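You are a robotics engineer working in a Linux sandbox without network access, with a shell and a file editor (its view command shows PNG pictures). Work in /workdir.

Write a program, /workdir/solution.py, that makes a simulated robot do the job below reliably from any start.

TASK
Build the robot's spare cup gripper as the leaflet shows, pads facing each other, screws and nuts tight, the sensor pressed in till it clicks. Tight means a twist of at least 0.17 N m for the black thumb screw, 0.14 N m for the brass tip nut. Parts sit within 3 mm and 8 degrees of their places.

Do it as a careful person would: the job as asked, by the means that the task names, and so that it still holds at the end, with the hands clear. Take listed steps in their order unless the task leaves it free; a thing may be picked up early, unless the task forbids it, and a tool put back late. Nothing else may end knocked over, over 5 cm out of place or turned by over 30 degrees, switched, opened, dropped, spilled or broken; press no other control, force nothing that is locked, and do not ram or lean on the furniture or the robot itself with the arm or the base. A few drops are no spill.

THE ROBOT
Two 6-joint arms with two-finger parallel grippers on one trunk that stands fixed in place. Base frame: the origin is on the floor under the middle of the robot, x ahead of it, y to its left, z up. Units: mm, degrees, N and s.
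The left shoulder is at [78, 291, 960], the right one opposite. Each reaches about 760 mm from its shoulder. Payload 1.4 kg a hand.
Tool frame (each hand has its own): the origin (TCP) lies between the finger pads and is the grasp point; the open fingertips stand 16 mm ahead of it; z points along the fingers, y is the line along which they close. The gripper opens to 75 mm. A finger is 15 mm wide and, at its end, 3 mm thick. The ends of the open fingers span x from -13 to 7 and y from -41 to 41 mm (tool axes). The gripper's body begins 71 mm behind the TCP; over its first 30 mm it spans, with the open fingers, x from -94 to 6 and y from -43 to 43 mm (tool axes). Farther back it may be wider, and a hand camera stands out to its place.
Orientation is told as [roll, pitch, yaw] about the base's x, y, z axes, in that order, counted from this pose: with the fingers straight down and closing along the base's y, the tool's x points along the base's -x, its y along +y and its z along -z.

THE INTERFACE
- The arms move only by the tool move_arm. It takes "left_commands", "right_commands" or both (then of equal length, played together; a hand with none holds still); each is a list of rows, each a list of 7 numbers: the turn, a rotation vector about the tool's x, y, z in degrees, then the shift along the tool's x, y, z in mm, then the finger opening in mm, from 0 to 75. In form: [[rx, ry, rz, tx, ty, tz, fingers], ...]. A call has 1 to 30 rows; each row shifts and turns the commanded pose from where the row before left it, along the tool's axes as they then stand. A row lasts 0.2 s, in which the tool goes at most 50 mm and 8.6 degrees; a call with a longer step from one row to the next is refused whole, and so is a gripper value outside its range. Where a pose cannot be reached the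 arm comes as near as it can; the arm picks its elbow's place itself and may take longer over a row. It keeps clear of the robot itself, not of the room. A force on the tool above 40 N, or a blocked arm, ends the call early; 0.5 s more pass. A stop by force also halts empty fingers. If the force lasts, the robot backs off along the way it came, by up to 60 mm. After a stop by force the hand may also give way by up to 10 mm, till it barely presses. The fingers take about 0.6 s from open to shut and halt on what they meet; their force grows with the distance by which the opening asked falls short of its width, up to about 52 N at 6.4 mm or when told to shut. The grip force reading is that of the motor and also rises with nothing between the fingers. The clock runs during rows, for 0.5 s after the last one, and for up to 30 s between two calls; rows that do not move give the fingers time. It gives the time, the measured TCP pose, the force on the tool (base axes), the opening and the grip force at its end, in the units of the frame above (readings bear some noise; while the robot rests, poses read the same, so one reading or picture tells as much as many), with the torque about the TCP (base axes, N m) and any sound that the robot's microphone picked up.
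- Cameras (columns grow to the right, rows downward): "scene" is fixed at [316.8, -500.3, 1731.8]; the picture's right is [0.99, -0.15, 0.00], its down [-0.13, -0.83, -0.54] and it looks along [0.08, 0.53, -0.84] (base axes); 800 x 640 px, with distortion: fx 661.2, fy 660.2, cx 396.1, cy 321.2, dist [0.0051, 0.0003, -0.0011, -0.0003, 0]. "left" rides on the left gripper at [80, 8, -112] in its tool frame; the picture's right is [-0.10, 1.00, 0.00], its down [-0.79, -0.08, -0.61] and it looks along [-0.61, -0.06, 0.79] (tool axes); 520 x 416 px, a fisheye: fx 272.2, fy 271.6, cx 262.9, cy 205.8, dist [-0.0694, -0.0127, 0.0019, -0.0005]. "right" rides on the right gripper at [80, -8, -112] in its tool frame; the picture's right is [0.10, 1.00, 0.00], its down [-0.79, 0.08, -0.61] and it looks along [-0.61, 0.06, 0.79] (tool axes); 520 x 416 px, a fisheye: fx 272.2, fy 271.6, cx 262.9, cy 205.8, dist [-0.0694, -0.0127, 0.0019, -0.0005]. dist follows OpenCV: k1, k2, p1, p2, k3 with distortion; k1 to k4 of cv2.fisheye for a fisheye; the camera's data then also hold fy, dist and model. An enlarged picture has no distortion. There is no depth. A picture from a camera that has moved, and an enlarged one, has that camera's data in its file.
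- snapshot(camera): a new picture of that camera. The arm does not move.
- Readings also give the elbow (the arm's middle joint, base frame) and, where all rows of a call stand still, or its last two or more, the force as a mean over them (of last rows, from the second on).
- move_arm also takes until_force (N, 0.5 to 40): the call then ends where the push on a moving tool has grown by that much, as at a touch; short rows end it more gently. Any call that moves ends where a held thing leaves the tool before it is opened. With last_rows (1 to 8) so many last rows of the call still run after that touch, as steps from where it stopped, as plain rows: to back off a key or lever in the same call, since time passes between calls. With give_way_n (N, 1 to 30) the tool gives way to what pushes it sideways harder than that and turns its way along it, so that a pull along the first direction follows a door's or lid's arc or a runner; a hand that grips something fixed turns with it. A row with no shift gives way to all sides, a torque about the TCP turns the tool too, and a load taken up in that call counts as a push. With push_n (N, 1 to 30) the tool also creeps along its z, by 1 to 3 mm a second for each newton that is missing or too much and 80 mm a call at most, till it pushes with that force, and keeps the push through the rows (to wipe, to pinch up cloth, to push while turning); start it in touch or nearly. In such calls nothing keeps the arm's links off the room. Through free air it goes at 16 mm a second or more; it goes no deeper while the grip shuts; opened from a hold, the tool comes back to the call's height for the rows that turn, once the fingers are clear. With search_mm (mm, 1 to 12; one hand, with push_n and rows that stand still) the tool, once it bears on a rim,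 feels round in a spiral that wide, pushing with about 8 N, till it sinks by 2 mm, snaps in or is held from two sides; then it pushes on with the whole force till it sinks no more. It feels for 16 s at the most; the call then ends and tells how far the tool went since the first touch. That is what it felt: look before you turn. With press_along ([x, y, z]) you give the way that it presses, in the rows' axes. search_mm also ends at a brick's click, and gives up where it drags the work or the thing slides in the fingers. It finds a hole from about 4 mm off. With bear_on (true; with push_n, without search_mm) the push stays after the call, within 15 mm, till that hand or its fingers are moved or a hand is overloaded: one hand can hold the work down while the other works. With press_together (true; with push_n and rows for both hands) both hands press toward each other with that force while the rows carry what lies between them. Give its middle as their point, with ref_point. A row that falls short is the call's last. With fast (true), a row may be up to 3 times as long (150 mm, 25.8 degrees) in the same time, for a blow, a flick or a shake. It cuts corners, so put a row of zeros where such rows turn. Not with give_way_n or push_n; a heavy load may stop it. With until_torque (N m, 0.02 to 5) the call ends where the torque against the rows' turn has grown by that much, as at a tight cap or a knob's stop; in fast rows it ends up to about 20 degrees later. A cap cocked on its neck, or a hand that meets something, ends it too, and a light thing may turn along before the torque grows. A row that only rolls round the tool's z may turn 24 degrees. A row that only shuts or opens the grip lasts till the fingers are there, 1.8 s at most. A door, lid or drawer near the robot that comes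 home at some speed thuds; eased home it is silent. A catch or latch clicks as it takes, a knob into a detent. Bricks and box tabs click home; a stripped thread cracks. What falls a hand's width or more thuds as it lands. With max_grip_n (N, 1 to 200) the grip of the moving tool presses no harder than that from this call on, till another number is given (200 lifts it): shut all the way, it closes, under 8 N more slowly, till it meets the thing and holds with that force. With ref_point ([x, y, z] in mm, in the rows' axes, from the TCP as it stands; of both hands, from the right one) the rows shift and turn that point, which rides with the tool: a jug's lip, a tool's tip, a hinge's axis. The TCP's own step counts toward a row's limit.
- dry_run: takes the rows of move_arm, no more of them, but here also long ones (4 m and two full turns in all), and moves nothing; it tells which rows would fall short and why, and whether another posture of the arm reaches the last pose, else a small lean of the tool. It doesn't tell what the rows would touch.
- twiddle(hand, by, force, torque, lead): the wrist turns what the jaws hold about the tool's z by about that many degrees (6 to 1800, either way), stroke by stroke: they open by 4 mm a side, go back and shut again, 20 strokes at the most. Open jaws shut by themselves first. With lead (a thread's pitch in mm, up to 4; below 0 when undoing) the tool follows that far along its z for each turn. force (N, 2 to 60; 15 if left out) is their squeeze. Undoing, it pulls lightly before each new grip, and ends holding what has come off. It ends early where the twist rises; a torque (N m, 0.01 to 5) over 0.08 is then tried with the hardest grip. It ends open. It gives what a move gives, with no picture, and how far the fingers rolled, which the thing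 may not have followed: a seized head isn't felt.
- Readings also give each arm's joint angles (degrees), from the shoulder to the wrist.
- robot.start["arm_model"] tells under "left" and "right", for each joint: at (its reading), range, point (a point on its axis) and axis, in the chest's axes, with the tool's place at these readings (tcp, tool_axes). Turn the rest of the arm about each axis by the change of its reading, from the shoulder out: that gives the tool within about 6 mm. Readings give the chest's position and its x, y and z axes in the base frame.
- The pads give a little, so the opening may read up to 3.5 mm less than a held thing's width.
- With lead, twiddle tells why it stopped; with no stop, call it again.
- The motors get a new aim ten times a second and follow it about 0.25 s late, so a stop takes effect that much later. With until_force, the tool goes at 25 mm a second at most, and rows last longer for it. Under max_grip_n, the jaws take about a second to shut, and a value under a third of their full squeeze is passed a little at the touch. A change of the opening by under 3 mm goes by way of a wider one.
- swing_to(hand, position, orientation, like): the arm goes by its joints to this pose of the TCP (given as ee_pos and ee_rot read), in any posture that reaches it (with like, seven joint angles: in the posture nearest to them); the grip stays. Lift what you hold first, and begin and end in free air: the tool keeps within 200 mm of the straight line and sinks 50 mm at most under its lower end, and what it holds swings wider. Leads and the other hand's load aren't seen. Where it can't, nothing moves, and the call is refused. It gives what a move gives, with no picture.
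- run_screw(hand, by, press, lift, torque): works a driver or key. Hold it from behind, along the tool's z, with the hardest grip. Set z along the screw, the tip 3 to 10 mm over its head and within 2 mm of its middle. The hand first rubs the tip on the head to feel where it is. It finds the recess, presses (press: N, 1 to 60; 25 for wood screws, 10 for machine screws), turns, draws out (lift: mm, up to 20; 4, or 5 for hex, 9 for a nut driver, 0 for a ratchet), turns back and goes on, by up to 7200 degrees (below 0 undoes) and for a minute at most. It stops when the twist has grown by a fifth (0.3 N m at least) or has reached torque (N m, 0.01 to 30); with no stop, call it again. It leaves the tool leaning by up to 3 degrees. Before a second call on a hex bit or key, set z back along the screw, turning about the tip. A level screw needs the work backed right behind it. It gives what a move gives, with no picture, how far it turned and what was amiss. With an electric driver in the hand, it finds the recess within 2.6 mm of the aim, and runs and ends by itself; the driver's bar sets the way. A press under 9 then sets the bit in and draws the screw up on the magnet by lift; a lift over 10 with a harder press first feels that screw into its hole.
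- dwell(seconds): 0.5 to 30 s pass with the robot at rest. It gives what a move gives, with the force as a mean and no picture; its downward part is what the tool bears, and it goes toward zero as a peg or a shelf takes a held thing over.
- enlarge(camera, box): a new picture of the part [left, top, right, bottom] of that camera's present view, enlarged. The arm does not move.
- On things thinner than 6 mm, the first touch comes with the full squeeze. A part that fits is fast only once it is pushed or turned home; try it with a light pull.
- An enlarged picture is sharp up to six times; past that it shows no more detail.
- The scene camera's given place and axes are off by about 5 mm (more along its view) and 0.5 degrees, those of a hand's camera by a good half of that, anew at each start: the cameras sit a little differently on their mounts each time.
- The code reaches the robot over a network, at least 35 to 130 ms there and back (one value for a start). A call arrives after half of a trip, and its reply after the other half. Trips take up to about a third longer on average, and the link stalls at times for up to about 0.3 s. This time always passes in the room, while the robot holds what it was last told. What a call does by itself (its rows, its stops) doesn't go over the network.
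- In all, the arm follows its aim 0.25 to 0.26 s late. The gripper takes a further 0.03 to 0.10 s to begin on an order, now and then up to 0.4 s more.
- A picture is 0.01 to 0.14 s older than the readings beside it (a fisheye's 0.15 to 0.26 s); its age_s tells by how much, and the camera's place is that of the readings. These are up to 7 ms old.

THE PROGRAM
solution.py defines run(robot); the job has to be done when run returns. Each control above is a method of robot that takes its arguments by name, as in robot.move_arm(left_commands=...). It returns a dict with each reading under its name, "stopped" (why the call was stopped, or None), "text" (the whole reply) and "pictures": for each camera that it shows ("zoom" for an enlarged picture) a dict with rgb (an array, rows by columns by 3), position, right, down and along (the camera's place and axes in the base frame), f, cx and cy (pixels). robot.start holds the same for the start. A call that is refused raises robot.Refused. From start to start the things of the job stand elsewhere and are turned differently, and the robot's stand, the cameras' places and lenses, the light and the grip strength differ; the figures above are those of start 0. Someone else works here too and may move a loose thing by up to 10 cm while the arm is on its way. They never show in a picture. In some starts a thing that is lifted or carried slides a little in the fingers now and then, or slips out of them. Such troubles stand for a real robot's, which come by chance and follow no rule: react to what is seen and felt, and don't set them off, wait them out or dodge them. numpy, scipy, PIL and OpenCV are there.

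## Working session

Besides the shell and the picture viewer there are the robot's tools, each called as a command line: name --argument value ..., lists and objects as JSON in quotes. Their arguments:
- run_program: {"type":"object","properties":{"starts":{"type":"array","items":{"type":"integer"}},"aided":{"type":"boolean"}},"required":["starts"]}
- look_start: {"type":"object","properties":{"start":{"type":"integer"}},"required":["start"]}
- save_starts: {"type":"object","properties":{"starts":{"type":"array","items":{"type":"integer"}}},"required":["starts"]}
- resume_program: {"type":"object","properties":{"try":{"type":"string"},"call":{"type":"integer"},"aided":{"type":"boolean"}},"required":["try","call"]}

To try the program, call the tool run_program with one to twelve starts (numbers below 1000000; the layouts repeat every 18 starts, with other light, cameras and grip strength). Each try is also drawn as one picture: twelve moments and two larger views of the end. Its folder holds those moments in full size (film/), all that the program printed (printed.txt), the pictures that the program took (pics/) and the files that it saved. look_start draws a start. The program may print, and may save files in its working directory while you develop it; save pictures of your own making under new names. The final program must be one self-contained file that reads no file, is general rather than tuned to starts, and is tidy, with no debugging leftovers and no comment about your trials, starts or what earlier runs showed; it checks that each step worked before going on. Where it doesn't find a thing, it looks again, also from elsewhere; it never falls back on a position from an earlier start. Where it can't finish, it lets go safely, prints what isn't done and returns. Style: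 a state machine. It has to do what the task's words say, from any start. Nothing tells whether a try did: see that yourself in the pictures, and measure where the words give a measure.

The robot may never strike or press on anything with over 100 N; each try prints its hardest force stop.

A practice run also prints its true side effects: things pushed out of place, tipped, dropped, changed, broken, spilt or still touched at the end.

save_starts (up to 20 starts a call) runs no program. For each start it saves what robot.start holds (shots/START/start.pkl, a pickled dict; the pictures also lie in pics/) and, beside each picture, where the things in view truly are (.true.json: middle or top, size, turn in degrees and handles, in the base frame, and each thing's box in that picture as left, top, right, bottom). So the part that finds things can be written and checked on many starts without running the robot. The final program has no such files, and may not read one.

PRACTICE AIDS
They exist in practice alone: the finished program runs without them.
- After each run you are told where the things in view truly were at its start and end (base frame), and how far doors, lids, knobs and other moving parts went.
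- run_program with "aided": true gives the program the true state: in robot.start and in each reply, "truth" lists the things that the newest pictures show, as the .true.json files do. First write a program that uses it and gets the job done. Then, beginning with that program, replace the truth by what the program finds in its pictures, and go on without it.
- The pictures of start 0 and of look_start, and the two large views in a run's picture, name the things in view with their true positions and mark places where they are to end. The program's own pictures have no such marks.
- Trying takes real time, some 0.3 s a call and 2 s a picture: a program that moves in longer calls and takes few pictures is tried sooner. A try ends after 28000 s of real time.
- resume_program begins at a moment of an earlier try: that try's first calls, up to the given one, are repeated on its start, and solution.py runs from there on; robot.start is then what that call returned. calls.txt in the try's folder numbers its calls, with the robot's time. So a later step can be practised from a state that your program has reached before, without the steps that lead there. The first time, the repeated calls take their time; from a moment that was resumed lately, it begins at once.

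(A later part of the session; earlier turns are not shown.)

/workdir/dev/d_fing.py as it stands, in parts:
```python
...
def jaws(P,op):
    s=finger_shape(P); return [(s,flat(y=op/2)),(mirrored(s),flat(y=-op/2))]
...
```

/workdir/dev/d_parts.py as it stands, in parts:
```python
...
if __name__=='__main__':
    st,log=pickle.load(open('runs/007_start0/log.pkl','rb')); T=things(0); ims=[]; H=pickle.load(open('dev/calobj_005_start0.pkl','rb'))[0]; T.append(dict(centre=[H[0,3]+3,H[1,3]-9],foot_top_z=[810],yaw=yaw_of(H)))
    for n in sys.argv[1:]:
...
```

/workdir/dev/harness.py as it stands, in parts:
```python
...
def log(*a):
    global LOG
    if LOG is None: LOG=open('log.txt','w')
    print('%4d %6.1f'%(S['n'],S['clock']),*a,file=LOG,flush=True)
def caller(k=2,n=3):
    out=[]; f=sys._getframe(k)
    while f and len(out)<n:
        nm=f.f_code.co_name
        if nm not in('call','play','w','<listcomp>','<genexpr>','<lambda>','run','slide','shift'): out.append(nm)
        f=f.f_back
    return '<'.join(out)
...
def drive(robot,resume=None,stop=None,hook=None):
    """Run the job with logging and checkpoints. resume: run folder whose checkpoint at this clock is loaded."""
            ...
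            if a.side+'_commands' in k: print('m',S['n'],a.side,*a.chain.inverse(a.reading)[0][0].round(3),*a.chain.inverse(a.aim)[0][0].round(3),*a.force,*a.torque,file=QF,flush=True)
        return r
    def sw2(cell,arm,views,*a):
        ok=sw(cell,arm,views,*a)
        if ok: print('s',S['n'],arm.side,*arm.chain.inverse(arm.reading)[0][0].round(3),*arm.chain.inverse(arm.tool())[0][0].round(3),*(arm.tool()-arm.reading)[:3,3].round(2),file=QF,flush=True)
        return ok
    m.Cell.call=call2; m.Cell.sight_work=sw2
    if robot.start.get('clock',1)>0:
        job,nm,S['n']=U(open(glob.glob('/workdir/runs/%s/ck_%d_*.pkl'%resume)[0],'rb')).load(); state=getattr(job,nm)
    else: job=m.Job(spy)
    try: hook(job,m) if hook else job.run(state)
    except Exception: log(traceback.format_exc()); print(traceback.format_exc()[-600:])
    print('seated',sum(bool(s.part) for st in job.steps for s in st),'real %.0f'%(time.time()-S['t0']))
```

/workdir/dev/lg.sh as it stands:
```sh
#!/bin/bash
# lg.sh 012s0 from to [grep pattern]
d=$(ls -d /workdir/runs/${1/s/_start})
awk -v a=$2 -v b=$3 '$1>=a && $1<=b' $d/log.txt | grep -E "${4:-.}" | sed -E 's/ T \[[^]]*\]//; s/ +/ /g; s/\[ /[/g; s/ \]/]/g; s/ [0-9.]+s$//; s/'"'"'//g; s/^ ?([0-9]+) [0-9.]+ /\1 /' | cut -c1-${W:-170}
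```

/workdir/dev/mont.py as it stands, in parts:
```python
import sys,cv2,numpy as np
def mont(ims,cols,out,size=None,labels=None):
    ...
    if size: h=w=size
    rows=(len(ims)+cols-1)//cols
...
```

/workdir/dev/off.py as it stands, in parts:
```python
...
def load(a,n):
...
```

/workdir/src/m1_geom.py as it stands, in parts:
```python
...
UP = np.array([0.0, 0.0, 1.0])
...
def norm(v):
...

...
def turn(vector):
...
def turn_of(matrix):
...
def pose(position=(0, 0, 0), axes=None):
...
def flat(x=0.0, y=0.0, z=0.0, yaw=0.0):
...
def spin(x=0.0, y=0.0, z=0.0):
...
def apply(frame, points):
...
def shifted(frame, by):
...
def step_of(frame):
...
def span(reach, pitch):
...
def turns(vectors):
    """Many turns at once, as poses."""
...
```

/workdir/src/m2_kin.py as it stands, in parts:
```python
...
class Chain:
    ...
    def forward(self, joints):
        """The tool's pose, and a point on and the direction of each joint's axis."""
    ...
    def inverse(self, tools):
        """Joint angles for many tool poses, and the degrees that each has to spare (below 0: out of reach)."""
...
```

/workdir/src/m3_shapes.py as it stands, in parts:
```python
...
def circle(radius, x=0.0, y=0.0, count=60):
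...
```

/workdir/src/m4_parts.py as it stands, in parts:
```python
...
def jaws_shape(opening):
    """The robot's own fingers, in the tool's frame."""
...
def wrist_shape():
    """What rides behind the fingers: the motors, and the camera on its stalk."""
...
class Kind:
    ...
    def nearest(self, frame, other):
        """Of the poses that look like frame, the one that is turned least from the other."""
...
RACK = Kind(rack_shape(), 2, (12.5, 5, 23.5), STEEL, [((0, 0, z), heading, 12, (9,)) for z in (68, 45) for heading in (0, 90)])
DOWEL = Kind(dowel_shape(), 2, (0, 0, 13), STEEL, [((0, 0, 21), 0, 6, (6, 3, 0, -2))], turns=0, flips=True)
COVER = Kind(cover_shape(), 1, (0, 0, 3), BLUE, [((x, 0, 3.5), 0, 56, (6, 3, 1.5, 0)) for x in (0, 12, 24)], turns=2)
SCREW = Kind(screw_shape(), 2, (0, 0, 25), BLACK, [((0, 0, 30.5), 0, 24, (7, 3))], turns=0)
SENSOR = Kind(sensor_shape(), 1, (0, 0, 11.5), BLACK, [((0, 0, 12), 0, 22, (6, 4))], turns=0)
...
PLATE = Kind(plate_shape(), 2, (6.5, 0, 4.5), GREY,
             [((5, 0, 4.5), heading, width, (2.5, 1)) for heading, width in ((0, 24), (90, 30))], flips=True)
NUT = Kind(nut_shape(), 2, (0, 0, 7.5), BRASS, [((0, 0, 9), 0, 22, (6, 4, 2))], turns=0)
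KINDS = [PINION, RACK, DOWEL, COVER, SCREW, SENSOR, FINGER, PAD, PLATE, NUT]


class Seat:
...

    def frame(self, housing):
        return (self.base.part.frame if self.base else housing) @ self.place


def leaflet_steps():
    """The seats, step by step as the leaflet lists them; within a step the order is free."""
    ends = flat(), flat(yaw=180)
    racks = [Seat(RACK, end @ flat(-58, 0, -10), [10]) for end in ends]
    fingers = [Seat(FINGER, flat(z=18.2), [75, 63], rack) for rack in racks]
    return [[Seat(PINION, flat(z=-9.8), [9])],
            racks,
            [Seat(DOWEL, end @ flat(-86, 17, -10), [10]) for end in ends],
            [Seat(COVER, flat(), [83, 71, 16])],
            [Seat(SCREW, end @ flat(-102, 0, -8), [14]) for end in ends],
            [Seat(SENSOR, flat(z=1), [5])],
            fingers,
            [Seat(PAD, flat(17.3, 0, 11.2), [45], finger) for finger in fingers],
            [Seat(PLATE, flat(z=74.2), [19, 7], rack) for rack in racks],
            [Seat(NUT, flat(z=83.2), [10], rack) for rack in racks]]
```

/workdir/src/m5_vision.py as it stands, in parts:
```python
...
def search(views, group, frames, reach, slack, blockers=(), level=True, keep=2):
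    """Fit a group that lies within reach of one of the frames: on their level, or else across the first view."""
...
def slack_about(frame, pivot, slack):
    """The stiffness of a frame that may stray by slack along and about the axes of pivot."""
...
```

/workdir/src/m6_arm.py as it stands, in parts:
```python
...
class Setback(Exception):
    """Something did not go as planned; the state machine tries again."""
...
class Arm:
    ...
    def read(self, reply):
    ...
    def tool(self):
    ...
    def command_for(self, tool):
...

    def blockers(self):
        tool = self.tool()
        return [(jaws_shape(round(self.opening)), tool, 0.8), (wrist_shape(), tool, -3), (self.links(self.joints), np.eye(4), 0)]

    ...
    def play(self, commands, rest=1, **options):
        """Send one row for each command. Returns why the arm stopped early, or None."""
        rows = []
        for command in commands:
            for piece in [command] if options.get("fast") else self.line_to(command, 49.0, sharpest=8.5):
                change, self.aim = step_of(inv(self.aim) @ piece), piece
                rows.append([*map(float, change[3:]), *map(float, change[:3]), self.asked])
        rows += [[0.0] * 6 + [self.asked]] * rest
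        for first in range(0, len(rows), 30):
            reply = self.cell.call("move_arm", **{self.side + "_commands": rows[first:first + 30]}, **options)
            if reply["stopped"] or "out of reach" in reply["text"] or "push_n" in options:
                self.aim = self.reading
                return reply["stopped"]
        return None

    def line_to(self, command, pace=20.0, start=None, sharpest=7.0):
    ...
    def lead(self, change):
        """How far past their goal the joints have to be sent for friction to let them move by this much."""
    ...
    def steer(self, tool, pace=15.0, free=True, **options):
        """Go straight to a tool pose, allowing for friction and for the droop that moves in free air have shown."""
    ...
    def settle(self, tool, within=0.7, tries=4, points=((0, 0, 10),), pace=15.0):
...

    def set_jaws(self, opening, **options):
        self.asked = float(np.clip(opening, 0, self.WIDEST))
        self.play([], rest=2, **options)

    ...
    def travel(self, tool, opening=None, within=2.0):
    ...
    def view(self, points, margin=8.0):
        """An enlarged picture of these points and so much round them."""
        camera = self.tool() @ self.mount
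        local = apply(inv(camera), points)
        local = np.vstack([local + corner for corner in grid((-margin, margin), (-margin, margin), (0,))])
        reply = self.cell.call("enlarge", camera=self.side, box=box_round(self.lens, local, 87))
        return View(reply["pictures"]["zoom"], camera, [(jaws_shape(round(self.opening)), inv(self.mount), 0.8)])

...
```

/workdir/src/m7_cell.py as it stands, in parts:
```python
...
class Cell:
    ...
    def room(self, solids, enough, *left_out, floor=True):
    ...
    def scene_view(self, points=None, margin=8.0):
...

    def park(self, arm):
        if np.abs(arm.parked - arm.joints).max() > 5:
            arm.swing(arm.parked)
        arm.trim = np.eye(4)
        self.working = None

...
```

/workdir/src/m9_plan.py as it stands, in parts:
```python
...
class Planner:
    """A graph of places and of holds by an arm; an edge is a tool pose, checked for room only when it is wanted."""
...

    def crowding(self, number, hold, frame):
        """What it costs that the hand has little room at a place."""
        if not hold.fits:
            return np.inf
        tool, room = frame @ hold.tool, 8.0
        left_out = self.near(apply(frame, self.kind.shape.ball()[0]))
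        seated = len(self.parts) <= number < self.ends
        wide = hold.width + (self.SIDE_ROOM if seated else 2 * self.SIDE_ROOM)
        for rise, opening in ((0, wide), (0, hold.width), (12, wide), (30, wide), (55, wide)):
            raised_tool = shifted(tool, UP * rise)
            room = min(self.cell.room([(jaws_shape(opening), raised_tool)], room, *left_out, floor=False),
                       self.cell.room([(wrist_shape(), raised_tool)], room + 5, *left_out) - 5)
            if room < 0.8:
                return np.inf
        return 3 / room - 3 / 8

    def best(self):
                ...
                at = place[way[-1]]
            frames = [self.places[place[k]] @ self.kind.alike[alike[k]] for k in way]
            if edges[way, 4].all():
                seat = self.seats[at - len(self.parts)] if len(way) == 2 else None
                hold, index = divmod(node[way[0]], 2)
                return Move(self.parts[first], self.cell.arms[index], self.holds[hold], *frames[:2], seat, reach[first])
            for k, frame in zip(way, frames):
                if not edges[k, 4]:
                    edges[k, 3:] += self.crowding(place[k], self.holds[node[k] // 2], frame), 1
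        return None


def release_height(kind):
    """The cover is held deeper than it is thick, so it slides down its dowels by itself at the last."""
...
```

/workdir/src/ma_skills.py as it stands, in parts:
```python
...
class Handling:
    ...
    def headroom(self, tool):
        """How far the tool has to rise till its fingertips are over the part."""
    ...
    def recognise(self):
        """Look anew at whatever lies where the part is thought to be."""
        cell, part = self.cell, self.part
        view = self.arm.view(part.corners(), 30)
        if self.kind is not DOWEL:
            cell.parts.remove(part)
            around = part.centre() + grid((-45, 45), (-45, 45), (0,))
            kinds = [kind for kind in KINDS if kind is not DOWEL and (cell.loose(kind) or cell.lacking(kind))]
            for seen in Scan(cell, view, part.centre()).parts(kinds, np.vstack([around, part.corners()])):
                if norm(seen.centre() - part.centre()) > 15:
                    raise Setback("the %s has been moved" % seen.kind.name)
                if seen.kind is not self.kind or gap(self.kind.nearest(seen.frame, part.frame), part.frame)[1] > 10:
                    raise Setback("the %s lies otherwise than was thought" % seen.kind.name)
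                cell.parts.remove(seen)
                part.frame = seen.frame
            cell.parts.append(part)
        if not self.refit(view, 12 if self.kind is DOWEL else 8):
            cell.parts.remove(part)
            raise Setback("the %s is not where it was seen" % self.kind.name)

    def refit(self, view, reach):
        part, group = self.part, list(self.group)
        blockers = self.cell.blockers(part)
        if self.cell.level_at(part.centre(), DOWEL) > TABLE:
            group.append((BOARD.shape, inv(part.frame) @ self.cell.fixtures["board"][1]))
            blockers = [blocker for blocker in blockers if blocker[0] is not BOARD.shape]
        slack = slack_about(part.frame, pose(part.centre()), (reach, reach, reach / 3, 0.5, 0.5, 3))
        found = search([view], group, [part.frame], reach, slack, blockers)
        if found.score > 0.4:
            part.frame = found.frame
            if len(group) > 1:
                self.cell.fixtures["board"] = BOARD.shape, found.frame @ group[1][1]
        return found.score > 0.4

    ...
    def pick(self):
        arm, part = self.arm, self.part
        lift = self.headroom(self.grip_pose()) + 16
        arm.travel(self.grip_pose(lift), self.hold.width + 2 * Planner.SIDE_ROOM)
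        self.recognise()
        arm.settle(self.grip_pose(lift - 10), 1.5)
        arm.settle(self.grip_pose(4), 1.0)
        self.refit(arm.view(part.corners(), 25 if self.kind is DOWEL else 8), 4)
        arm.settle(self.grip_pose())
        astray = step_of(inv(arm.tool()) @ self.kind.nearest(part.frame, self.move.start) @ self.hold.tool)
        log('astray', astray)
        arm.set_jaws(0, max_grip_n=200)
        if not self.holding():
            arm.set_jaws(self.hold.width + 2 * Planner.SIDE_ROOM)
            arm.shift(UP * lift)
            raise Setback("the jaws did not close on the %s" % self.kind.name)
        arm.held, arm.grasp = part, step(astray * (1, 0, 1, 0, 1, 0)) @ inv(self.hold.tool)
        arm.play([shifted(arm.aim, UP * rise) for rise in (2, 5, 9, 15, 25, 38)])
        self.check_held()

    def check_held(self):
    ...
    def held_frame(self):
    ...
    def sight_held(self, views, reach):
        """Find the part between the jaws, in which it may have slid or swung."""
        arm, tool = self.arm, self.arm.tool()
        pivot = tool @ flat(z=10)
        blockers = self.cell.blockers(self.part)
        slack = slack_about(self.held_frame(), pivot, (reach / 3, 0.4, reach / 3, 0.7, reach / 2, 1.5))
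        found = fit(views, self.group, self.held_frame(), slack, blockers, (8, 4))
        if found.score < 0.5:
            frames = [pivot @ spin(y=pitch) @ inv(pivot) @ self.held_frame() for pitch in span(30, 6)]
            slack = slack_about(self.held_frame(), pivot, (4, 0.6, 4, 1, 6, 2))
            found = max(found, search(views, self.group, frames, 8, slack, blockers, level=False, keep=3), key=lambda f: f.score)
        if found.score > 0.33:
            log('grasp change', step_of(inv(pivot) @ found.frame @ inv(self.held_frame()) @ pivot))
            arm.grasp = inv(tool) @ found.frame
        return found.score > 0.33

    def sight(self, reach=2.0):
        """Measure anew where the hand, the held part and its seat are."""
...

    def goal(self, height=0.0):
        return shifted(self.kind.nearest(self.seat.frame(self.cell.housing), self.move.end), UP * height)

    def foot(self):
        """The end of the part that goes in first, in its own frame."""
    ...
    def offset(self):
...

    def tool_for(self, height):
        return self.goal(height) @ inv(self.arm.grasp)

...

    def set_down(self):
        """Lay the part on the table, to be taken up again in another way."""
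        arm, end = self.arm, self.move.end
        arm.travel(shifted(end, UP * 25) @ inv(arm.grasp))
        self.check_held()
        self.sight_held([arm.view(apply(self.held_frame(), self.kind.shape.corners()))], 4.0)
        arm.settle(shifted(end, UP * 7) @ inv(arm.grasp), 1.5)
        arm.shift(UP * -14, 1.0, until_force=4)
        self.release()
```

```bash
cd /workdir; python - <<'E'
s=open('src/m6_arm.py').read()
s=s.replace('''        return [(jaws_shape(round(self.opening)), tool, 0.8), (wrist_shape(), tool, -3),''','''        return [(self.jaws(), tool, 0.8), (wrist_shape(), tool, -3),''')
s=s.replace('''    def blockers(self):
''','''    def jaws(self):
        """The jaws as they hide things; pads that press on a part don't hide its sides."""
        return jaws_shape(round(self.opening + (2.6 if self.held else 0)))

    def blockers(self):
''')
s=s.replace('[(jaws_shape(round(self.opening)), inv(self.mount), 0.8)]','[(self.jaws(), inv(self.mount), 0.8)]')
s=s.replace('''    def set_jaws(''','''    def relax(self):
        """Stop pushing on whatever the hand is caught in."""
        self.play([self.chain.forward(self.joints + self.droop)[0]], rest=0)

    def rise(self, height, pace=6.0):
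        self.steer(shifted(self.tool(), UP * height), pace, free=False)

    def set_jaws(''')
open('src/m6_arm.py','w').write(s)

s=open('src/ma_skills.py').read()
old=s[s.index('        if found.score < 0.5:\n'):s.index("        if found.score > 0.33:")]
new='''        if found.score < 0.45 and found.count > 25:
            frames = [pivot @ spin(y=pitch) @ inv(pivot) @ self.held_frame() for pitch in span(30, 6)]
            slack = slack_about(self.held_frame(), pivot, (4, 0.6, 4, 1, 6, 2))
            rival = search(views, self.group, frames, 8, slack, blockers, level=False, keep=3)
            if rival.score > found.score + 0.12 and rival.count > 0.6 * found.count:
                found = rival
'''
s=s.replace(old,new)
s=s.replace('(reach, reach, reach / 3, 0.5, 0.5, 3)','(reach, reach, 1.0 if reach > 5 else 0.2, 0.5, 0.5, 3)')
s=s.replace('view = self.arm.view(part.corners(), 30)','view = self.arm.view(part.corners(), 60 if self.kind is DOWEL else 30)')
old=s[s.index('    def tool_for(self'):s.index('    def set_down(self')]
new='''    def tool_for(self, height, aside=(0.0, 0.0)):
        return shifted(self.goal(), (*aside, height)) @ inv(self.arm.grasp)

    def bring(self, height, within, aside=(0.0, 0.0)):
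        corners = self.kind.shape.corners()
        leading = corners[np.abs(corners[:, 2] - self.foot()[2]) < 1]
        self.arm.settle(self.tool_for(height, aside), within, 4, apply(self.arm.grasp, leading), 4.0)

    def sink(self, height, pace=1.5, aside=(0.0, 0.0)):
        self.arm.steer(self.tool_for(height, aside), pace, free=False, until_force=16)
        self.check_held()

    def enter(self, entry):
        """Get past one opening or pin: hover over it, dip, and look whether the part went in."""
        self.bring(entry + 3, 1.0)
        for attempt in range(12):
            aside = min(0.2 * max(attempt - 1, 0), 1.4) * turn(UP * 137 * attempt)[:2, 0]
            for _ in range(3):
                self.sight()
                log('align', self.offset(), turn_of((self.held_frame() @ inv(self.goal()))[:3, :3]))
                close = norm(self.offset()[:2] - aside) < 1.2
                self.bring(entry + 1.8, 0.7, aside)
                if close:
                    break
            self.sink(entry - 5, aside=aside)
            self.sight()
            log('DIP', attempt, entry, step_of(inv(self.goal()) @ self.held_frame()), self.arm.force)
            if self.offset()[2] < entry - (3.2 if self.seat.fastened else 1.6):
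                return
            self.arm.steer(self.tool_for(entry + 2), free=False, rest=0)
        raise Setback("the %s does not go in" % self.kind.name)

    def insert(self):
        arm, bottom = self.arm, release_height(self.kind)
        arm.travel(self.tool_for(self.seat.entries[0] + 14))
        self.sight(5.0)
        for entry in self.seat.entries:
            self.enter(entry)
        self.sink(bottom - (0 if bottom else 1.0) if self.seat.fastened else self.seat.entries[-1] - 7, 3.0)
        log('SUNK', self.offset(), arm.force)
        if self.kind is RACK or self.seat.base:
            self.centre_rack()

    def centre_rack(self):
        """A rack slides easily; bring it back to its place by the part that the hand holds."""
        arm, along = self.arm, self.cell.housing[:3, 0]
        for _ in range(5):
            arm.relax()
            self.sight()
            astray = (apply(self.held_frame(), self.foot()) - self.seat.home(self.cell.housing)[:3, 3]) @ along
            log('centre', astray)
            if abs(astray) < 0.9:
                break
            arm.steer(shifted(arm.tool(), -along * (astray + np.sign(astray) * 0.5)), 2.0, free=False)

    def release(self):
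        arm = self.arm
        arm.relax()
        self.part.frame, arm.held = self.held_frame(), None
        arm.set_jaws(self.hold.width + Planner.SIDE_ROOM)
        arm.rise(self.headroom(arm.tool()) + 12)

'''
s=s.replace(old,new)
s=s.replace('''    def goal(self, height=0.0):
        return shifted(self.kind.nearest(self.seat.frame(self.cell.housing), self.move.end), UP * height)
''','''    def goal(self):
        return self.kind.nearest(self.seat.frame(self.cell.housing), self.move.end)
''')
s=s.replace("        arm.play([shifted(arm.aim, UP * rise) for rise in (2, 5, 9, 15, 25, 38)])\n","        arm.rise(30, 4.0)\n")
open('src/ma_skills.py','w').write(s)
s=open('src/m4_parts.py').read()
s=s.replace('''    def frame(self, housing):
''','''    def home(self, housing):
        """Where the part belongs, with the racks in their places."""
        return (self.base.home(housing) if self.base else housing) @ self.place

    def frame(self, housing):
''').replace('flat(-58, 0, -10)','flat(-58, -0.1, -10)')
open('src/m4_parts.py','w').write(s)
s=open('dev/harness.py').read()
s=s.replace("'run','slide','shift')","'run','slide','shift','call2','sw2','steer')")
open('dev/harness.py','w').write(s)
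E
ls runs/015_start104/ck* | sed 's/.*ck_//' | sort -n | tr '\n' ' '
cat > dev/rs.sh <<'E'
#!/bin/bash
# rs.sh RUNFOLDER CALL 'stop expression'
cat > /workdir/solution.py <<F
import sys; sys.path.insert(0,'/workdir/dev')
from harness import *
def run(robot): drive(robot,resume=('$1',${2:-0}),stop=lambda job,nm,kind: ${3:-False})
F
E
chmod +x dev/rs.sh; dev/rs.sh 015_start104 140 "nm=='fasten'"
```

```text
0_0.0.pkl 7_10.5.pkl 44_10.5.pkl 61_51.0.pkl 73_64.9.pkl 86_74.8.pkl 90_77.2.pkl 102_90.0.pkl 125_106.4.pkl 129_111.2.pkl 140_124.7.pkl 151_134.8.pkl 155_138.7.pkl 163_149.2.pkl 462_318.8.pkl 
```

resume_program --try "015_start104" --call 140

```text
start 104: the program ran to its end; ended at 299 s after 190 calls; force stops 0; side effects: gripper screw0 is still touched; picture: runs/018_start104/film.png
truly, at the start (base frame, mm): brass pinion middle [375.0, 558.0, 745.0], turned 25.0 degrees; blue cover middle [40.0, 576.0, 755.0], turned -51.0 degrees; jaw rack middle [152.0, 675.0, 786.0], turned -91.0 degrees; steel dowel middle [326.0, 227.0, 759.0], turned -41.0 degrees; white finger middle [200.0, 363.0, 768.0], turned 106.0 degrees; orange pad middle [569.0, 255.0, 762.0], turned 23.0 degrees; grey tip plate middle [499.0, 416.0, 744.0], turned 36.0 degrees; jaw rack middle [345.0, 603.0, 786.0], turned 45.0 degrees; steel dowel middle [364.0, 194.0, 759.0], turned -41.0 degrees; white finger middle [495.0, 259.0, 768.0], turned -36.0 degrees; orange pad middle [598.0, 210.0, 762.0], turned -143.0 degrees; grey tip plate middle [263.0, 336.0, 744.0], turned 22.0 degrees; cup sensor middle [559.0, 404.0, 750.0], turned 53.0 degrees; black thumb screw middle [585.0, 320.0, 758.0], turned -54.0 degrees; brass tip nut middle [484.0, 361.0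, 747.0], turned -48.0 degrees; black thumb screw middle [651.0, 338.0, 758.0], turned 101.0 degrees
truly, at the end (base frame, mm): brass pinion middle [304.0, 445.0, 805.0], turned 45.0 degrees; blue cover middle [304.0, 445.0, 813.0], turned 135.0 degrees; jaw rack middle [316.0, 426.0, 846.0], turned -45.0 degrees; steel dowel middle [353.0, 373.0, 813.0], turned -123.0 degrees; white finger middle [200.0, 363.0, 768.0], turned 106.0 degrees; orange pad middle [569.0, 255.0, 762.0], turned 23.0 degrees; grey tip plate middle [499.0, 416.0, 744.0], turned 36.0 degrees; jaw rack middle [292.0, 464.0, 846.0], turned 135.0 degrees; steel dowel middle [255.0, 519.0, 813.0], turned 46.0 degrees; white finger middle [495.0, 259.0, 768.0], turned -36.0 degrees; orange pad middle [598.0, 210.0, 762.0], turned -143.0 degrees; grey tip plate middle [263.0, 336.0, 744.0], turned 22.0 degrees; cup sensor middle [559.0, 404.0, 750.0], turned 53.0 degrees; black thumb screw middle [376.0, 373.0, 826.0], turned -101.0 degrees; brass tip nut middle [484.0, 361.0, 747.0], turned -48.0 degrees; black thumb screw middle [651.0, 338.0, 758.0], turned 101.0 degrees
seated 6 real 219
```

```bash
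cd /workdir; W=130 dev/lg.sh 018s104 0 900 "PLAN|DIP|SEATED|SUNK|SETB|centre |topped|ound" | head -60
```

```text
150 l 7 sink<enter [261. 495.3 883.8] F [-0.1 -0.7 6.3] op 11.2 58.8 {until_force: 16} stopped in row 7 (left hand): the force on 
152 DIP 0 10 [-0.15 0.93 9.85 0.09 0.05 0.04] [-0.1 -0.7 6.3]
158 DIP 1 10 [-0.31 -0.9 7.43 0.18 -1.23 0.57] [-0.1 2.9 10.9]
167 DIP 2 10 [0.64 0.58 3.44 0.11 0.04 -0.16] [-1.3 -0.9 0.3]
168 SUNK [0.43 0.71 -0.26] [1.6 -0.4 6.4]
171 centre -0.5517767393810352
176 SEATED jaw rack 0.61 [0.69 0.58 0.03 0.2 -0.01 0.11]
176 PLAN dowel left cost 0.5 lean 1.2074182791366184e-06 True
199 DIP 0 10 [0.07 0.19 2.95 -0.24 0.06 0.12] [0.2 0. 0.8]
200 SUNK [-0.55 0.1 -0.47] [-0.1 -0.3 3.1]
205 SEATED dowel 0.79 [-0.33 0.12 -0.07 -0.18 0.38 -0.]
205 PLAN dowel left cost 0.7 lean 8.537736562175269e-07 True
238 DIP 0 10 [-0.33 0.55 4.92 0.01 -0.08 0.11] [-0.9 -0.9 1.8]
239 SUNK [-0.45 0.69 -0.19] [0.3 -0.6 7.4]
244 SEATED dowel 0.67 [0.33 -0.03 0.4 -0.35 0.41 0.02]
244 PLAN cover left cost 1.0 lean 8.537736562175269e-07 True
265 DIP 0 83 [-0.04 0.59 78.04 0.39 -0.37 -0.06] [-0.6 -0.5 -0.9]
274 DIP 0 71 [0.9 0.92 65.42 -0.1 -0.14 -0.05] [-0.4 -0.3 -1.4]
287 DIP 0 16 [-0.46 1.28 11.34 0.14 -0.13 0.1] [-1. -0.1 -0.4]
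288 SUNK [0.99 0.44 7.97] [-0.3 0.8 6.7]
293 SEATED cover 0.83 [0.11 0.05 0. -0.14 0.06 -0.06]
293 PLAN thumb screw left cost 0.8 lean 20.0 True
329 DIP 0 14 [0.87 0.6 9.42 0.09 -0.29 -0.18] [0.1 -0.8 1.]
330 SUNK [0.21 -0.41 6.55] [-0.4 0.1 0.9]
```

```bash
cd /workdir; W=400 dev/lg.sh 018s104 150 150; python - <<'E'
s=open('src/m1_geom.py').read()
s+='''

def orbit(frame, centre, angles):
    """A frame, turned by each of these angles about the vertical through a point."""
    return pose(centre) @ turns(np.outer(angles, UP)) @ pose(-centre) @ frame
'''
open('src/m1_geom.py','w').write(s)
s=open('src/m7_cell.py').read()
s=s.replace('''    def park(self, arm):''','''    def leeway(self, arm, tool, centre, opening, *left_out):
        """How far a hand has reach and room to turn about the vertical through a point: clockwise, and back."""
        limits, angles = [], np.arange(0, 361, 12.0)
        for way in (-1, 1):
            tools = orbit(tool, centre, way * angles)
            joints, spare = arm.chain.inverse(tools)
            easy = (spare[1:] > 9) & (np.abs(np.diff(joints, axis=0)).max(1) < 30) & (joints[1:, 2] > min(45, joints[0, 2] - 6))
            roomy = (self.room([(jaws_shape(opening), tool), (wrist_shape(), tool)], 4, *left_out) >= 3.5 for tool in tools[1:])
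            limits.append(angles[len(list(itertools.takewhile(all, zip(easy, roomy))))])
        return limits

    def park(self, arm):''')
open('src/m7_cell.py','w').write(s)
E
cat > solution.py <<'E'
import sys; sys.path.insert(0,'/workdir/dev')
from harness import *
def exp(job,m):
    cell=job.cell; h=job.handling; arm=h.arm; c=h.goal()[:3,3]
    def rep(tag):
        h.sight(); T=cell.robot.last.get('truth')
        log('EXP',tag,h.offset(),'F',arm.force,'Tz',arm.torque[2],[(t['centre'],t['yaw'],t['tilt'],{k:v for k,v in t.items() if k not in('name','centre','yaw','tilt','size','foot_top_z')}) for t in T if 'screw' in t['name'] and t['centre'][2]>790],arm.opening)
    rep('0'); arm.steer(m.shifted(arm.tool(),m.UP*-4),1,free=False); rep('down')
    cw,back=cell.leeway(arm,arm.tool(),c,34); log('EXP leeway',cw,back,arm.chain.limits.tolist(),arm.joints)
    T0=arm.tool()
    for a in np.arange(30,cw+1,30):
        ts=m.orbit(m.shifted(T0,m.UP*(-1.5-a/360*1.5)),c,-np.linspace(a-30,a,5)[1:])
        arm.play([arm.command_for(t) for t in ts]); rep('turn %d'%a)
    arm.steer(m.shifted(arm.tool(),m.UP*4),1,free=False); rep('pull')
def run(robot): drive(robot,resume=('018_start104',330),hook=exp)
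E
```

```text
150 l 7 sink<enter [261. 495.3 883.8] F [-0.1 -0.7 6.3] op 11.2 58.8 {until_force: 16} stopped in row 7 (left hand): the force on the tool changed by as much as was asked; the commanded pose now lies on the rows line, as far along as the tool got
```

resume_program --try "018_start104" --call 330 --aided true

```text
start 104: the program ran to its end; ended at 306 s after 11 calls; force stops 0; side effects: gripper screw0 is still touched; picture: runs/019_start104/film.png
truly, at the start (base frame, mm): brass pinion middle [375.0, 558.0, 745.0], turned 25.0 degrees; blue cover middle [40.0, 576.0, 755.0], turned -51.0 degrees; jaw rack middle [152.0, 675.0, 786.0], turned -91.0 degrees; steel dowel middle [326.0, 227.0, 759.0], turned -41.0 degrees; white finger middle [200.0, 363.0, 768.0], turned 106.0 degrees; orange pad middle [569.0, 255.0, 762.0], turned 23.0 degrees; grey tip plate middle [499.0, 416.0, 744.0], turned 36.0 degrees; jaw rack middle [345.0, 603.0, 786.0], turned 45.0 degrees; steel dowel middle [364.0, 194.0, 759.0], turned -41.0 degrees; white finger middle [495.0, 259.0, 768.0], turned -36.0 degrees; orange pad middle [598.0, 210.0, 762.0], turned -143.0 degrees; grey tip plate middle [263.0, 336.0, 744.0], turned 22.0 degrees; cup sensor middle [559.0, 404.0, 750.0], turned 53.0 degrees; black thumb screw middle [585.0, 320.0, 758.0], turned -54.0 degrees; brass tip nut middle [484.0, 361.0, 747.0], turned -48.0 degrees; black thumb screw middle [651.0, 338.0, 758.0], turned 101.0 degrees
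truly, at the end (base frame, mm): brass pinion middle [304.0, 446.0, 805.0], turned 45.0 degrees; blue cover middle [304.0, 447.0, 813.0], turned 135.0 degrees; jaw rack middle [317.0, 427.0, 846.0], turned -45.0 degrees; steel dowel middle [353.0, 373.0, 813.0], turned -123.0 degrees; white finger middle [200.0, 363.0, 768.0], turned 106.0 degrees; orange pad middle [569.0, 255.0, 762.0], turned 23.0 degrees; grey tip plate middle [499.0, 416.0, 744.0], turned 36.0 degrees; jaw rack middle [293.0, 465.0, 846.0], turned 135.0 degrees; white finger middle [495.0, 259.0, 768.0], turned -36.0 degrees; orange pad middle [598.0, 210.0, 762.0], turned -143.0 degrees; grey tip plate middle [263.0, 336.0, 744.0], turned 22.0 degrees; cup sensor middle [559.0, 404.0, 750.0], turned 53.0 degrees; black thumb screw middle [379.0, 372.0, 836.0], turned -131.0 degrees; brass tip nut middle [484.0, 361.0, 747.0], turned -48.0 degrees; black thumb screw middle [651.0, 338.0, 758.0], turned 101.0 degrees; brass tip nut middle [645.0, 157.0, 747.0], turned 78.0 degrees
seated 6 real 154
```

```bash
cd /workdir; W=260 dev/lg.sh 019s104 0 900 "EXP|topped|ound|rror" | head -60
```

```text
332 EXP 0 [1.82 -1.52 14.39] F [-0.4 0.1 0.9] Tz -0.04 [([378.0, 372.0, 834.0], -101.0, 1, {})] 22.3
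335 EXP down [2.46 -1.5 14.51] F [-3.5 -0.3 26.7] Tz -0.01 [([378.0, 372.0, 834.0], -101.0, 1, {})] 22.3
335 EXP leeway 48.0 48.0 [[-148.0, 173.0], [-88.0, 118.0], [2.0, 175.0], [-88.0, 88.0], [2.0, 178.0], [-118.0, 118.0]] [-15.4 12.06 120.84 34.79 73.2 -59.06]
338 EXP turn 30 [4. -1.96 14.76] F [-1.2 -0.1 12.3] Tz 0.09 [([380.0, 372.0, 834.0], -130.0, 2, {})] 22.3
341 EXP pull [3.07 -1.96 17.23] F [-1.2 -0.3 -0.7] Tz 0.01 [([379.0, 372.0, 836.0], -131.0, 1, {})] 22.3
```

```bash
cd /workdir; ls runs/018_start104/ck* | sed 's/.*ck_//' | sort -n | tr '\n' ' '; python - <<'E'
s=open('dev/harness.py').read()
s=s.replace("state=getattr(job,nm)\n","state=getattr(job,nm)\n        for a in job.cell.arms:\n            if a.side+'_ee_pos' in robot.start: a.read(robot.start)\n")
open('dev/harness.py','w').write(s)
E
cat > dev/d_b.py <<'E'
from off import *
job,nm,R=load('018s104',293); cell=job.cell; arm=cell.arms[0]
for seat in job.steps[4]:
    F=seat.frame(cell.housing); print('seat',F[:3,3])
    for pitch in (-30,-20,-10,0,10,20,30):
        out=''
        for yaw in range(0,360,10):
            tool=F@m.flat(0,0,30.5,yaw)@m.spin(y=pitch)@m.pose(axes=m.FINGERS_DOWN)@m.flat(z=7-16)
            j,sp=arm.chain.inverse(tool); r=cell.room([(m.jaws_shape(31),tool),(m.wrist_shape(),tool)],9)
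            out+='.' if sp[0]<8 else ('x' if r<0 else str(int(r)))
        print('%4d'%pitch,out)
E
python dev/d_b.py
```

```text
140_0.0.pkl 171_146.0.pkl 176_150.4.pkl 186_163.0.pkl 200_176.8.pkl 205_180.2.pkl 216_193.8.pkl 239_211.2.pkl 244_214.9.pkl 254_234.1.pkl 288_263.6.pkl 293_267.1.pkl 309_285.0.pkl 330_299.3.pkl seat [380.57 362.13 802.  ]
 -30 ..............xxxxxxxxxxxx25542122..
 -20 ..............113575661xxx134210221.
 -10 .............221257455720x1221xxxxx.
   0 ............12211479999643221xxxxxx3
  10 ............11121357466666431xxxxxx2
  20 2...........11222356444555621xxxxxx2
  30 x..........111222355........30xxxxxx
seat [236.92 506.98 802.  ]
 -30 55445540xxxxxxxxxxxx................
 -20 54432012431xxx113575...............3
 -10 63xxxxx1221x022125745..............3
   0 53xxxxxx12221221147999............x3
  10 42xxxxxx13321112135746............x2
  20 22xxxxxx122211222356444..........xx2
  30 xxxxxxx0211111222355444..........xxx
```

```bash
cd /workdir; python - <<'E'
s=open('src/m9_plan.py').read()
s=s.replace('def crowding(self, number, hold, frame):','def crowding(self, number, arm, hold, frame):')
s=s.replace('''                return np.inf
        return 3 / room - 3 / 8
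''','''                return np.inf
        if seated and self.kind in THREADED:
            ahead, back = self.cell.leeway(arm, tool, frame[:3, 3], hold.width + 8)
            return max(0, 400 / (ahead + back + 1) - 2) + max(0, 60 / (ahead + 6) - 0.6)
        return 3 / room - 3 / 8
''')
s=s.replace('''                    edges[k, 3:] += self.crowding(place[k], self.holds[node[k] // 2], frame), 1''','''                    edges[k, 3:] += self.crowding(place[k], self.cell.arms[node[k] % 2], self.holds[node[k] // 2], frame), 1''')
open('src/m9_plan.py','w').write(s)
s=open('src/m4_parts.py').read()
s=s.replace('0, 24, (7, 3))]','0, 24, (3, 1.5))]').replace('PAD, PLATE, NUT]\n','PAD, PLATE, NUT]\nTHREADED = [SCREW, NUT]\n')
open('src/m4_parts.py','w').write(s)
E
cat > solution.py <<'E'
import sys; sys.path.insert(0,'/workdir/dev')
from harness import *
def exp(job,m):
    job.run(job.choose)
    cell=job.cell; h=job.handling; arm=h.arm; c=h.goal()[:3,3]
    def rep(tag):
        cell.scene_view(m.apply(h.goal(),h.kind.shape.corners())); T=cell.robot.last.get('truth'); arm.view(m.apply(h.goal(),h.kind.shape.corners())); T=T+cell.robot.last.get('truth')
        log('EXP',tag,arm.tool()[:3,3]-c,'F',arm.force,'Tz',arm.torque[2],[(t['centre'],t['yaw'],t['tilt']) for t in T if 'screw' in t['name'] and t['centre'][2]>790][:1],arm.opening)
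    rep('0'); arm.steer(m.shifted(arm.tool(),m.UP*-4),1,free=False); rep('down')
    T0=m.shifted(arm.tool(),m.UP*-1); cw,back=cell.leeway(arm,h.tool_for(0),c,32); log('EXP leeway',cw,back,arm.joints)
    a0=0
    for k in range(9):
        for a,b in zip(np.linspace(a0,-cw,3),np.linspace(a0,-cw,3)[1:]):
            arm.play([arm.command_for(t) for t in m.orbit(T0,c,np.linspace(a,b,int(abs(b-a)/8)+2)[1:])])
        rep('turn')
        T0[2,3]=arm.tool()[2,3]-0.5
        arm.set_jaws(32); arm.play([arm.command_for(t) for t in m.orbit(T0,c,np.linspace(-cw,back,int((cw+back)/18)+2)[1:])],fast=True)
        arm.settle(m.orbit(T0,c,[back])[0],1.0,2); arm.set_jaws(0,max_grip_n=12); a0=back; rep('grip')
def run(robot): drive(robot,resume=('018_start104',293),hook=exp,stop=lambda job,nm,kind:nm=='fasten')
E
```

```text
(no output)
```

resume_program --try "018_start104" --call 293 --aided true

```text
start 104: the program ran to its end; ended at 430 s after 132 calls; force stops 0; side effects: gripper screw0 is still touched; picture: runs/020_start104/film.png
truly, at the start (base frame, mm): brass pinion middle [375.0, 558.0, 745.0], turned 25.0 degrees; blue cover middle [40.0, 576.0, 755.0], turned -51.0 degrees; jaw rack middle [152.0, 675.0, 786.0], turned -91.0 degrees; steel dowel middle [326.0, 227.0, 759.0], turned -41.0 degrees; white finger middle [200.0, 363.0, 768.0], turned 106.0 degrees; orange pad middle [569.0, 255.0, 762.0], turned 23.0 degrees; grey tip plate middle [499.0, 416.0, 744.0], turned 36.0 degrees; jaw rack middle [345.0, 603.0, 786.0], turned 45.0 degrees; steel dowel middle [364.0, 194.0, 759.0], turned -41.0 degrees; white finger middle [495.0, 259.0, 768.0], turned -36.0 degrees; orange pad middle [598.0, 210.0, 762.0], turned -143.0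 degrees; grey tip plate middle [263.0, 336.0, 744.0], turned 22.0 degrees; cup sensor middle [559.0, 404.0, 750.0], turned 53.0 degrees; black thumb screw middle [585.0, 320.0, 758.0], turned -54.0 degrees; brass tip nut middle [484.0, 361.0, 747.0], turned -48.0 degrees; black thumb screw middle [651.0, 338.0, 758.0], turned 101.0 degrees
truly, at the end (base frame, mm): brass pinion middle [304.0, 445.0, 805.0], turned 45.0 degrees; blue cover middle [304.0, 445.0, 813.0], turned 135.0 degrees; jaw rack middle [314.0, 428.0, 846.0], turned -45.0 degrees; steel dowel middle [353.0, 373.0, 813.0], turned -123.0 degrees; white finger middle [200.0, 363.0, 768.0], turned 106.0 degrees; orange pad middle [569.0, 255.0, 762.0], turned 23.0 degrees; grey tip plate middle [499.0, 416.0, 744.0], turned 36.0 degrees; jaw rack middle [292.0, 464.0, 846.0], turned 135.0 degrees; white finger middle [495.0, 259.0, 768.0], turned -36.0 degrees; orange pad middle [598.0, 210.0, 762.0], turned -143.0 degrees; grey tip plate middle [263.0, 336.0, 744.0], turned 22.0 degrees; cup sensor middle [559.0, 404.0, 750.0], turned 53.0 degrees; black thumb screw middle [376.0, 373.0, 823.0], turned -54.0 degrees; brass tip nut middle [484.0, 361.0, 747.0], turned -48.0 degrees; black thumb screw middle [651.0, 338.0, 758.0], turned 101.0 degrees; brass tip nut middle [645.0, 157.0, 747.0], turned 78.0 degrees
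seated 6 real 283
```

```bash
cd /workdir; W=200 dev/lg.sh 020s104 0 900 "EXP|topped|ound|rror|PLAN|DIP|SUNK|REFUSED" | head -60
```

```text
293 PLAN thumb screw left cost 3.3 lean 20.0 True
324 DIP 0 14 [0.12 -0.48 9.36 -0.07 -0.05 -0.25] [-1.6 -1. 1.5]
325 SUNK [0.63 0.5 6.84] [0.4 -0.9 0.9]
327 EXP 0 [3.82 6.02 51.18] F [0.4 -0.9 0.9] Tz 0.0 [([377.0, 373.0, 827.0], 123.0, 0)] 22.3
330 EXP down [3.76 5.54 49.91] F [-1.5 0.2 4.5] Tz 0.01 [([376.0, 373.0, 826.0], 123.0, 0)] 22.3
330 EXP leeway 168.0 0.0 [-24.49 39.15 88.11 67.8 78.57 33.74]
334 EXP turn [-1.87 -6.28 49.23] F [1.6 0.7 -1.3] Tz 0.04 [([376.0, 373.0, 825.0], -44.0, 0)] 22.3
340 EXP grip [3.95 5.05 48.51] F [0. 1.1 0.1] Tz -0.01 [([376.0, 373.0, 826.0], 11.0, 0)] 22.9
344 EXP turn [-1.69 -6.79 47.43] F [3.7 2.8 -3.] Tz 0.04 [([376.0, 373.0, 825.0], -156.0, 0)] 22.9
351 EXP grip [3.31 5.64 46.24] F [-2.9 -3.3 -0.5] Tz 0.0 [([376.0, 373.0, 825.0], -96.0, 0)] 22.9
355 EXP turn [-1.47 -6.2 45.73] F [3.9 3.1 -6.] Tz 0.04 [([376.0, 373.0, 825.0], 98.0, 0)] 23.0
361 EXP grip [3.79 5.53 45.22] F [1.7 1.3 -0.5] Tz 0.0 [([376.0, 373.0, 825.0], 157.0, 0)] 22.9
365 EXP turn [-1.68 -7.08 43.88] F [3.2 3.5 -4.5] Tz 0.04 [([376.0, 373.0, 825.0], -9.0, 0)] 22.9
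372 EXP grip [3.94 6.18 43.57] F [2.9 2. 0.] Tz -0.02 [([376.0, 373.0, 825.0], 64.0, 0)] 22.9
376 EXP turn [-1.77 -6.7 41.81] F [2.9 1.2 -2.2] Tz 0.01 [([376.0, 373.0, 824.0], -102.0, 0)] 22.9
383 EXP grip [3.4 5.42 40.43] F [-3.8 -2.8 0.4] Tz 0.02 [([376.0, 373.0, 825.0], -39.0, 0)] 22.7
387 EXP turn [-1.45 -6.31 40.02] F [4.1 2.6 -3.5] Tz 0.03 [([376.0, 373.0, 824.0], 155.0, 0)] 22.9
394 EXP grip [3.51 5.99 39.02] F [-0.5 -0.8 0.1] Tz -0.05 [([376.0, 373.0, 824.0], -137.0, 0)] 23.2
398 EXP turn [-1.66 -6.42 37.92] F [2.7 1.7 -3.2] Tz 0.06 [([376.0, 373.0, 824.0], 59.0, 0)] 23.2
404 EXP grip [4.1 5.49 37.12] F [-1.6 -1.1 -0.3] Tz 0.0 [([376.0, 373.0, 824.0], 126.0, 0)] 23.0
408 EXP turn [-1.73 -6.9 36.04] F [3.4 2.7 -4.3] Tz 0.05 [([376.0, 373.0, 824.0], -41.0, 0)] 23.0
415 EXP grip [3.69 4.6 35.32] F [-3. -1.7 0.] Tz 0.03 [([376.0, 373.0, 824.0], 33.0, 0)] 23.0
419 EXP turn [-1.4 -6.69 33.74] F [3. 2.7 -3.3] Tz 0.05 [([376.0, 373.0, 823.0], -134.0, 0)] 22.9
425 EXP grip [3.35 5.78 33.04] F [2.2 0.7 0.] Tz -0.03 [([376.0, 373.0, 823.0], -54.0, 0)] 23.2
```

```bash
cd /workdir; awk '$1>=331 && $1<=351' runs/020_start104/log.txt | grep -v EXP | sed -E 's/ +/ /g' | cut -c1-190; python dev/sf.py 020s104 4 400 r333 r334 r339 r340
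```

```text
 331 309.9 l 12 exp<drive [380. 371.4 849.6] F [ 5.3 -1.2 4.3] T [ 0.02 -0.14 0.03] op 22.3 59.1 
 332 312.9 l 12 exp<drive [374.2 365.8 853.9] F [ 1.6 0.7 -1.3] T [-0.1 -0.15 0.04] op 22.3 58.9 
 335 314.1 l 2 set_jaws<exp [373.3 366.4 854.4] F [ 1.8 0.1 -0.1] T [ 0.04 0. -0.01] op 32.2 0.1 
 336 316.9 l 11 exp<drive [373.7 380.6 848.7] F [ 2.8 0.8 -0.7] T [0.01 0. 0.03] op 32.2 0.1 {'fast': True} 
 337 317.7 l 1 settle<exp [377. 381.3 847.8] F [ 1.3 0.7 -0.5] T [-0.01 0.05 -0.02] op 32.2 0.2 
 338 319.5 l 2 set_jaws<exp [377. 381.4 848.1] F [0. 1.1 0.1] T [-0.08 0.02 -0.01] op 22.9 15.2 {'max_grip_n': 12} 
 341 322.6 l 12 exp<drive [379.8 370.6 847.8] F [ 4. -0.5 -1.1] T [ 0.13 -0.11 0.1 ] op 22.9 15.3 
 342 325.6 l 12 exp<drive [374.4 365.3 852.1] F [ 3.7 2.8 -3. ] T [-0.1 -0.14 0.04] op 22.9 15.6 
 345 327.7 l 2 set_jaws<exp [374.3 365.8 851.6] F [0.1 1.3 0.5] T [0. 0.03 0.03] op 31.9 0.0 
 346 330.5 l 11 exp<drive [374. 380. 847.] F [ 2.9 2. -1.1] T [-0.02 0.01 -0.03] op 31.9 0.0 {'fast': True} 
 347 331.2 l 1 settle<exp [378.4 381.7 847.5] F [ 2.8 -0.3 -0.2] T [-0.03 0. -0.02] op 31.9 0.1 
 348 332.0 l 1 settle<exp [377.7 381.4 846.2] F [-0.7 0.1 0.2] T [-0.02 -0.05 0. ] op 31.9 0.0 
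 349 333.6 l 2 set_jaws<exp [376.3 382. 845.8] F [-2.9 -3.3 -0.5] T [ 0.04 -0.11 0. ] op 22.9 14.4 {'max_grip_n': 12} 
```

View /workdir/view/m.png

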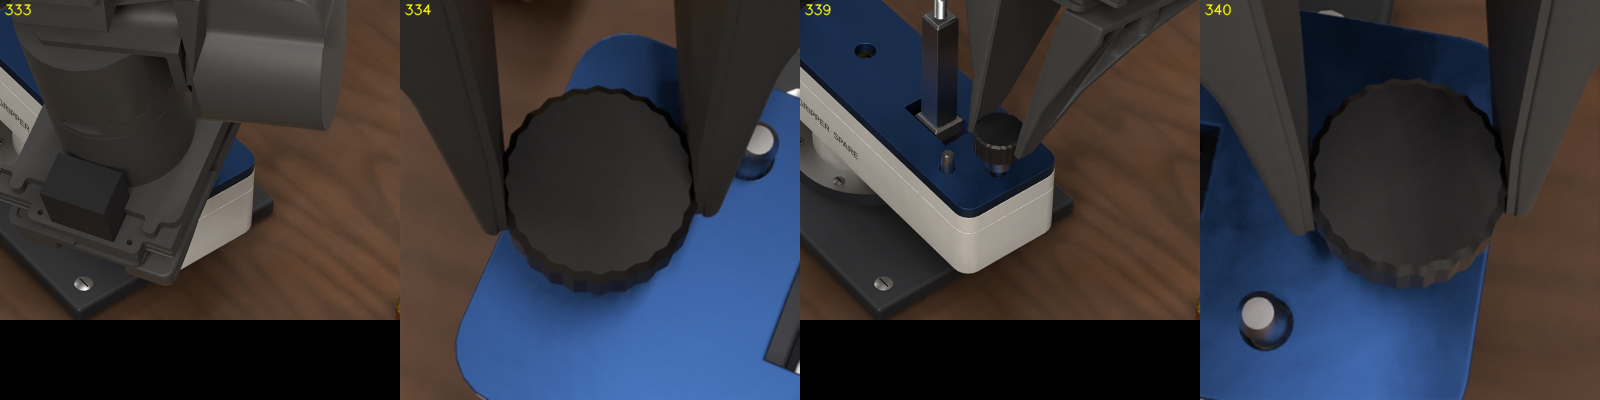

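```bash
cd /workdir; python - <<'E'
s=open('src/m6_arm.py').read()
s=s.replace('''    def relax(self):''','''    def circle(self, tool, centre, first, last, sinking=0.0, pace=16.0):
        """Turn a tool pose about the vertical through a point, from one angle to another; the wrist is sent ahead."""
        shares = np.linspace(0, 1, int(abs(last - first) / pace) + 3)
        shares = 0.7 * shares + 0.3 * (0.5 - 0.5 * np.cos(np.pi * shares))
        tools = orbit(tool, centre, first + (last - first) * shares)
        tools[:, 2, 3] -= sinking * shares
        way = self.chain.inverse([self.command_for(tool) for tool in tools])[0]
        rates = np.gradient(way, axis=0)[1:]
        sent = way[1:] + self.lead(rates) + self.droop
        sent[:-1] += rates[:-1] * self.LAG
        return self.play([self.chain.forward(joints)[0] for joints in sent], rest=2, fast=True)

    def relax(self):''')
s=s.replace('''    ONSET = ''','''    LAG = np.array([0, 0, 0, 0.4, 0.4, 0.4])
    ONSET = ''')
s=s.replace('''[command] if options.get("fast") else self.line_to(command, 49.0, sharpest=8.5):''','''self.line_to(command, 49.0, sharpest=25.5 if "fast" in options else 8.5):''')
open('src/m6_arm.py','w').write(s)
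E
cat > solution.py <<'E'
import sys; sys.path.insert(0,'/workdir/dev')
from harness import *
def exp(job,m):
    job.run(job.choose)
    cell=job.cell; h=job.handling; arm=h.arm; c=h.goal()[:3,3]
    def rep(tag):
        arm.view(m.apply(h.goal(),h.kind.shape.corners())); T=cell.robot.last.get('truth')
        log('EXP',tag,'F',arm.force,'Tz',arm.torque[2],[(t['centre'][2],t['yaw'],t['tilt']) for t in T if 'screw' in t['name'] and t['centre'][2]>790][:1],arm.opening)
    arm.steer(m.shifted(arm.tool(),m.UP*-3),1,free=False); rep('down')
    height=5.0; cw,back=cell.leeway(arm,h.tool_for(0),c,32); a0=0; tight=0
    for k in range(22):
        arm.circle(h.tool_for(height),c,a0,-cw,0.5); rep('turn'); height=max(0,height-0.4)
        if arm.torque[2]>0.15:
            tight+=1
            if tight==2: break
        lag=(0,0.2,0.4,0.6,0.8,0.3)[min(k,5)]; arm.LAG=np.array([0,0,0,1,1,1.])*lag
        arm.set_jaws(32,max_grip_n=200); arm.circle(h.tool_for(height),c,-cw,back)
        arm.settle(m.orbit(h.tool_for(height),c,[back])[0],1.5,2); arm.set_jaws(0,max_grip_n=10); a0=back; rep('grip %.1f'%lag)
    for grip in (16,25,200):
        arm.relax(); arm.set_jaws(32,max_grip_n=200); arm.circle(h.tool_for(0),c,-cw,-cw+24); arm.set_jaws(0,max_grip_n=grip); rep('grip %d'%grip)
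        for a in range(24,0,-4):
            arm.circle(h.tool_for(0),c,-cw+a,-cw+a-4); rep('t')
def run(robot): drive(robot,resume=('018_start104',293),hook=exp,stop=lambda job,nm,kind:nm=='fasten')
E
```

```text
(no output)
```

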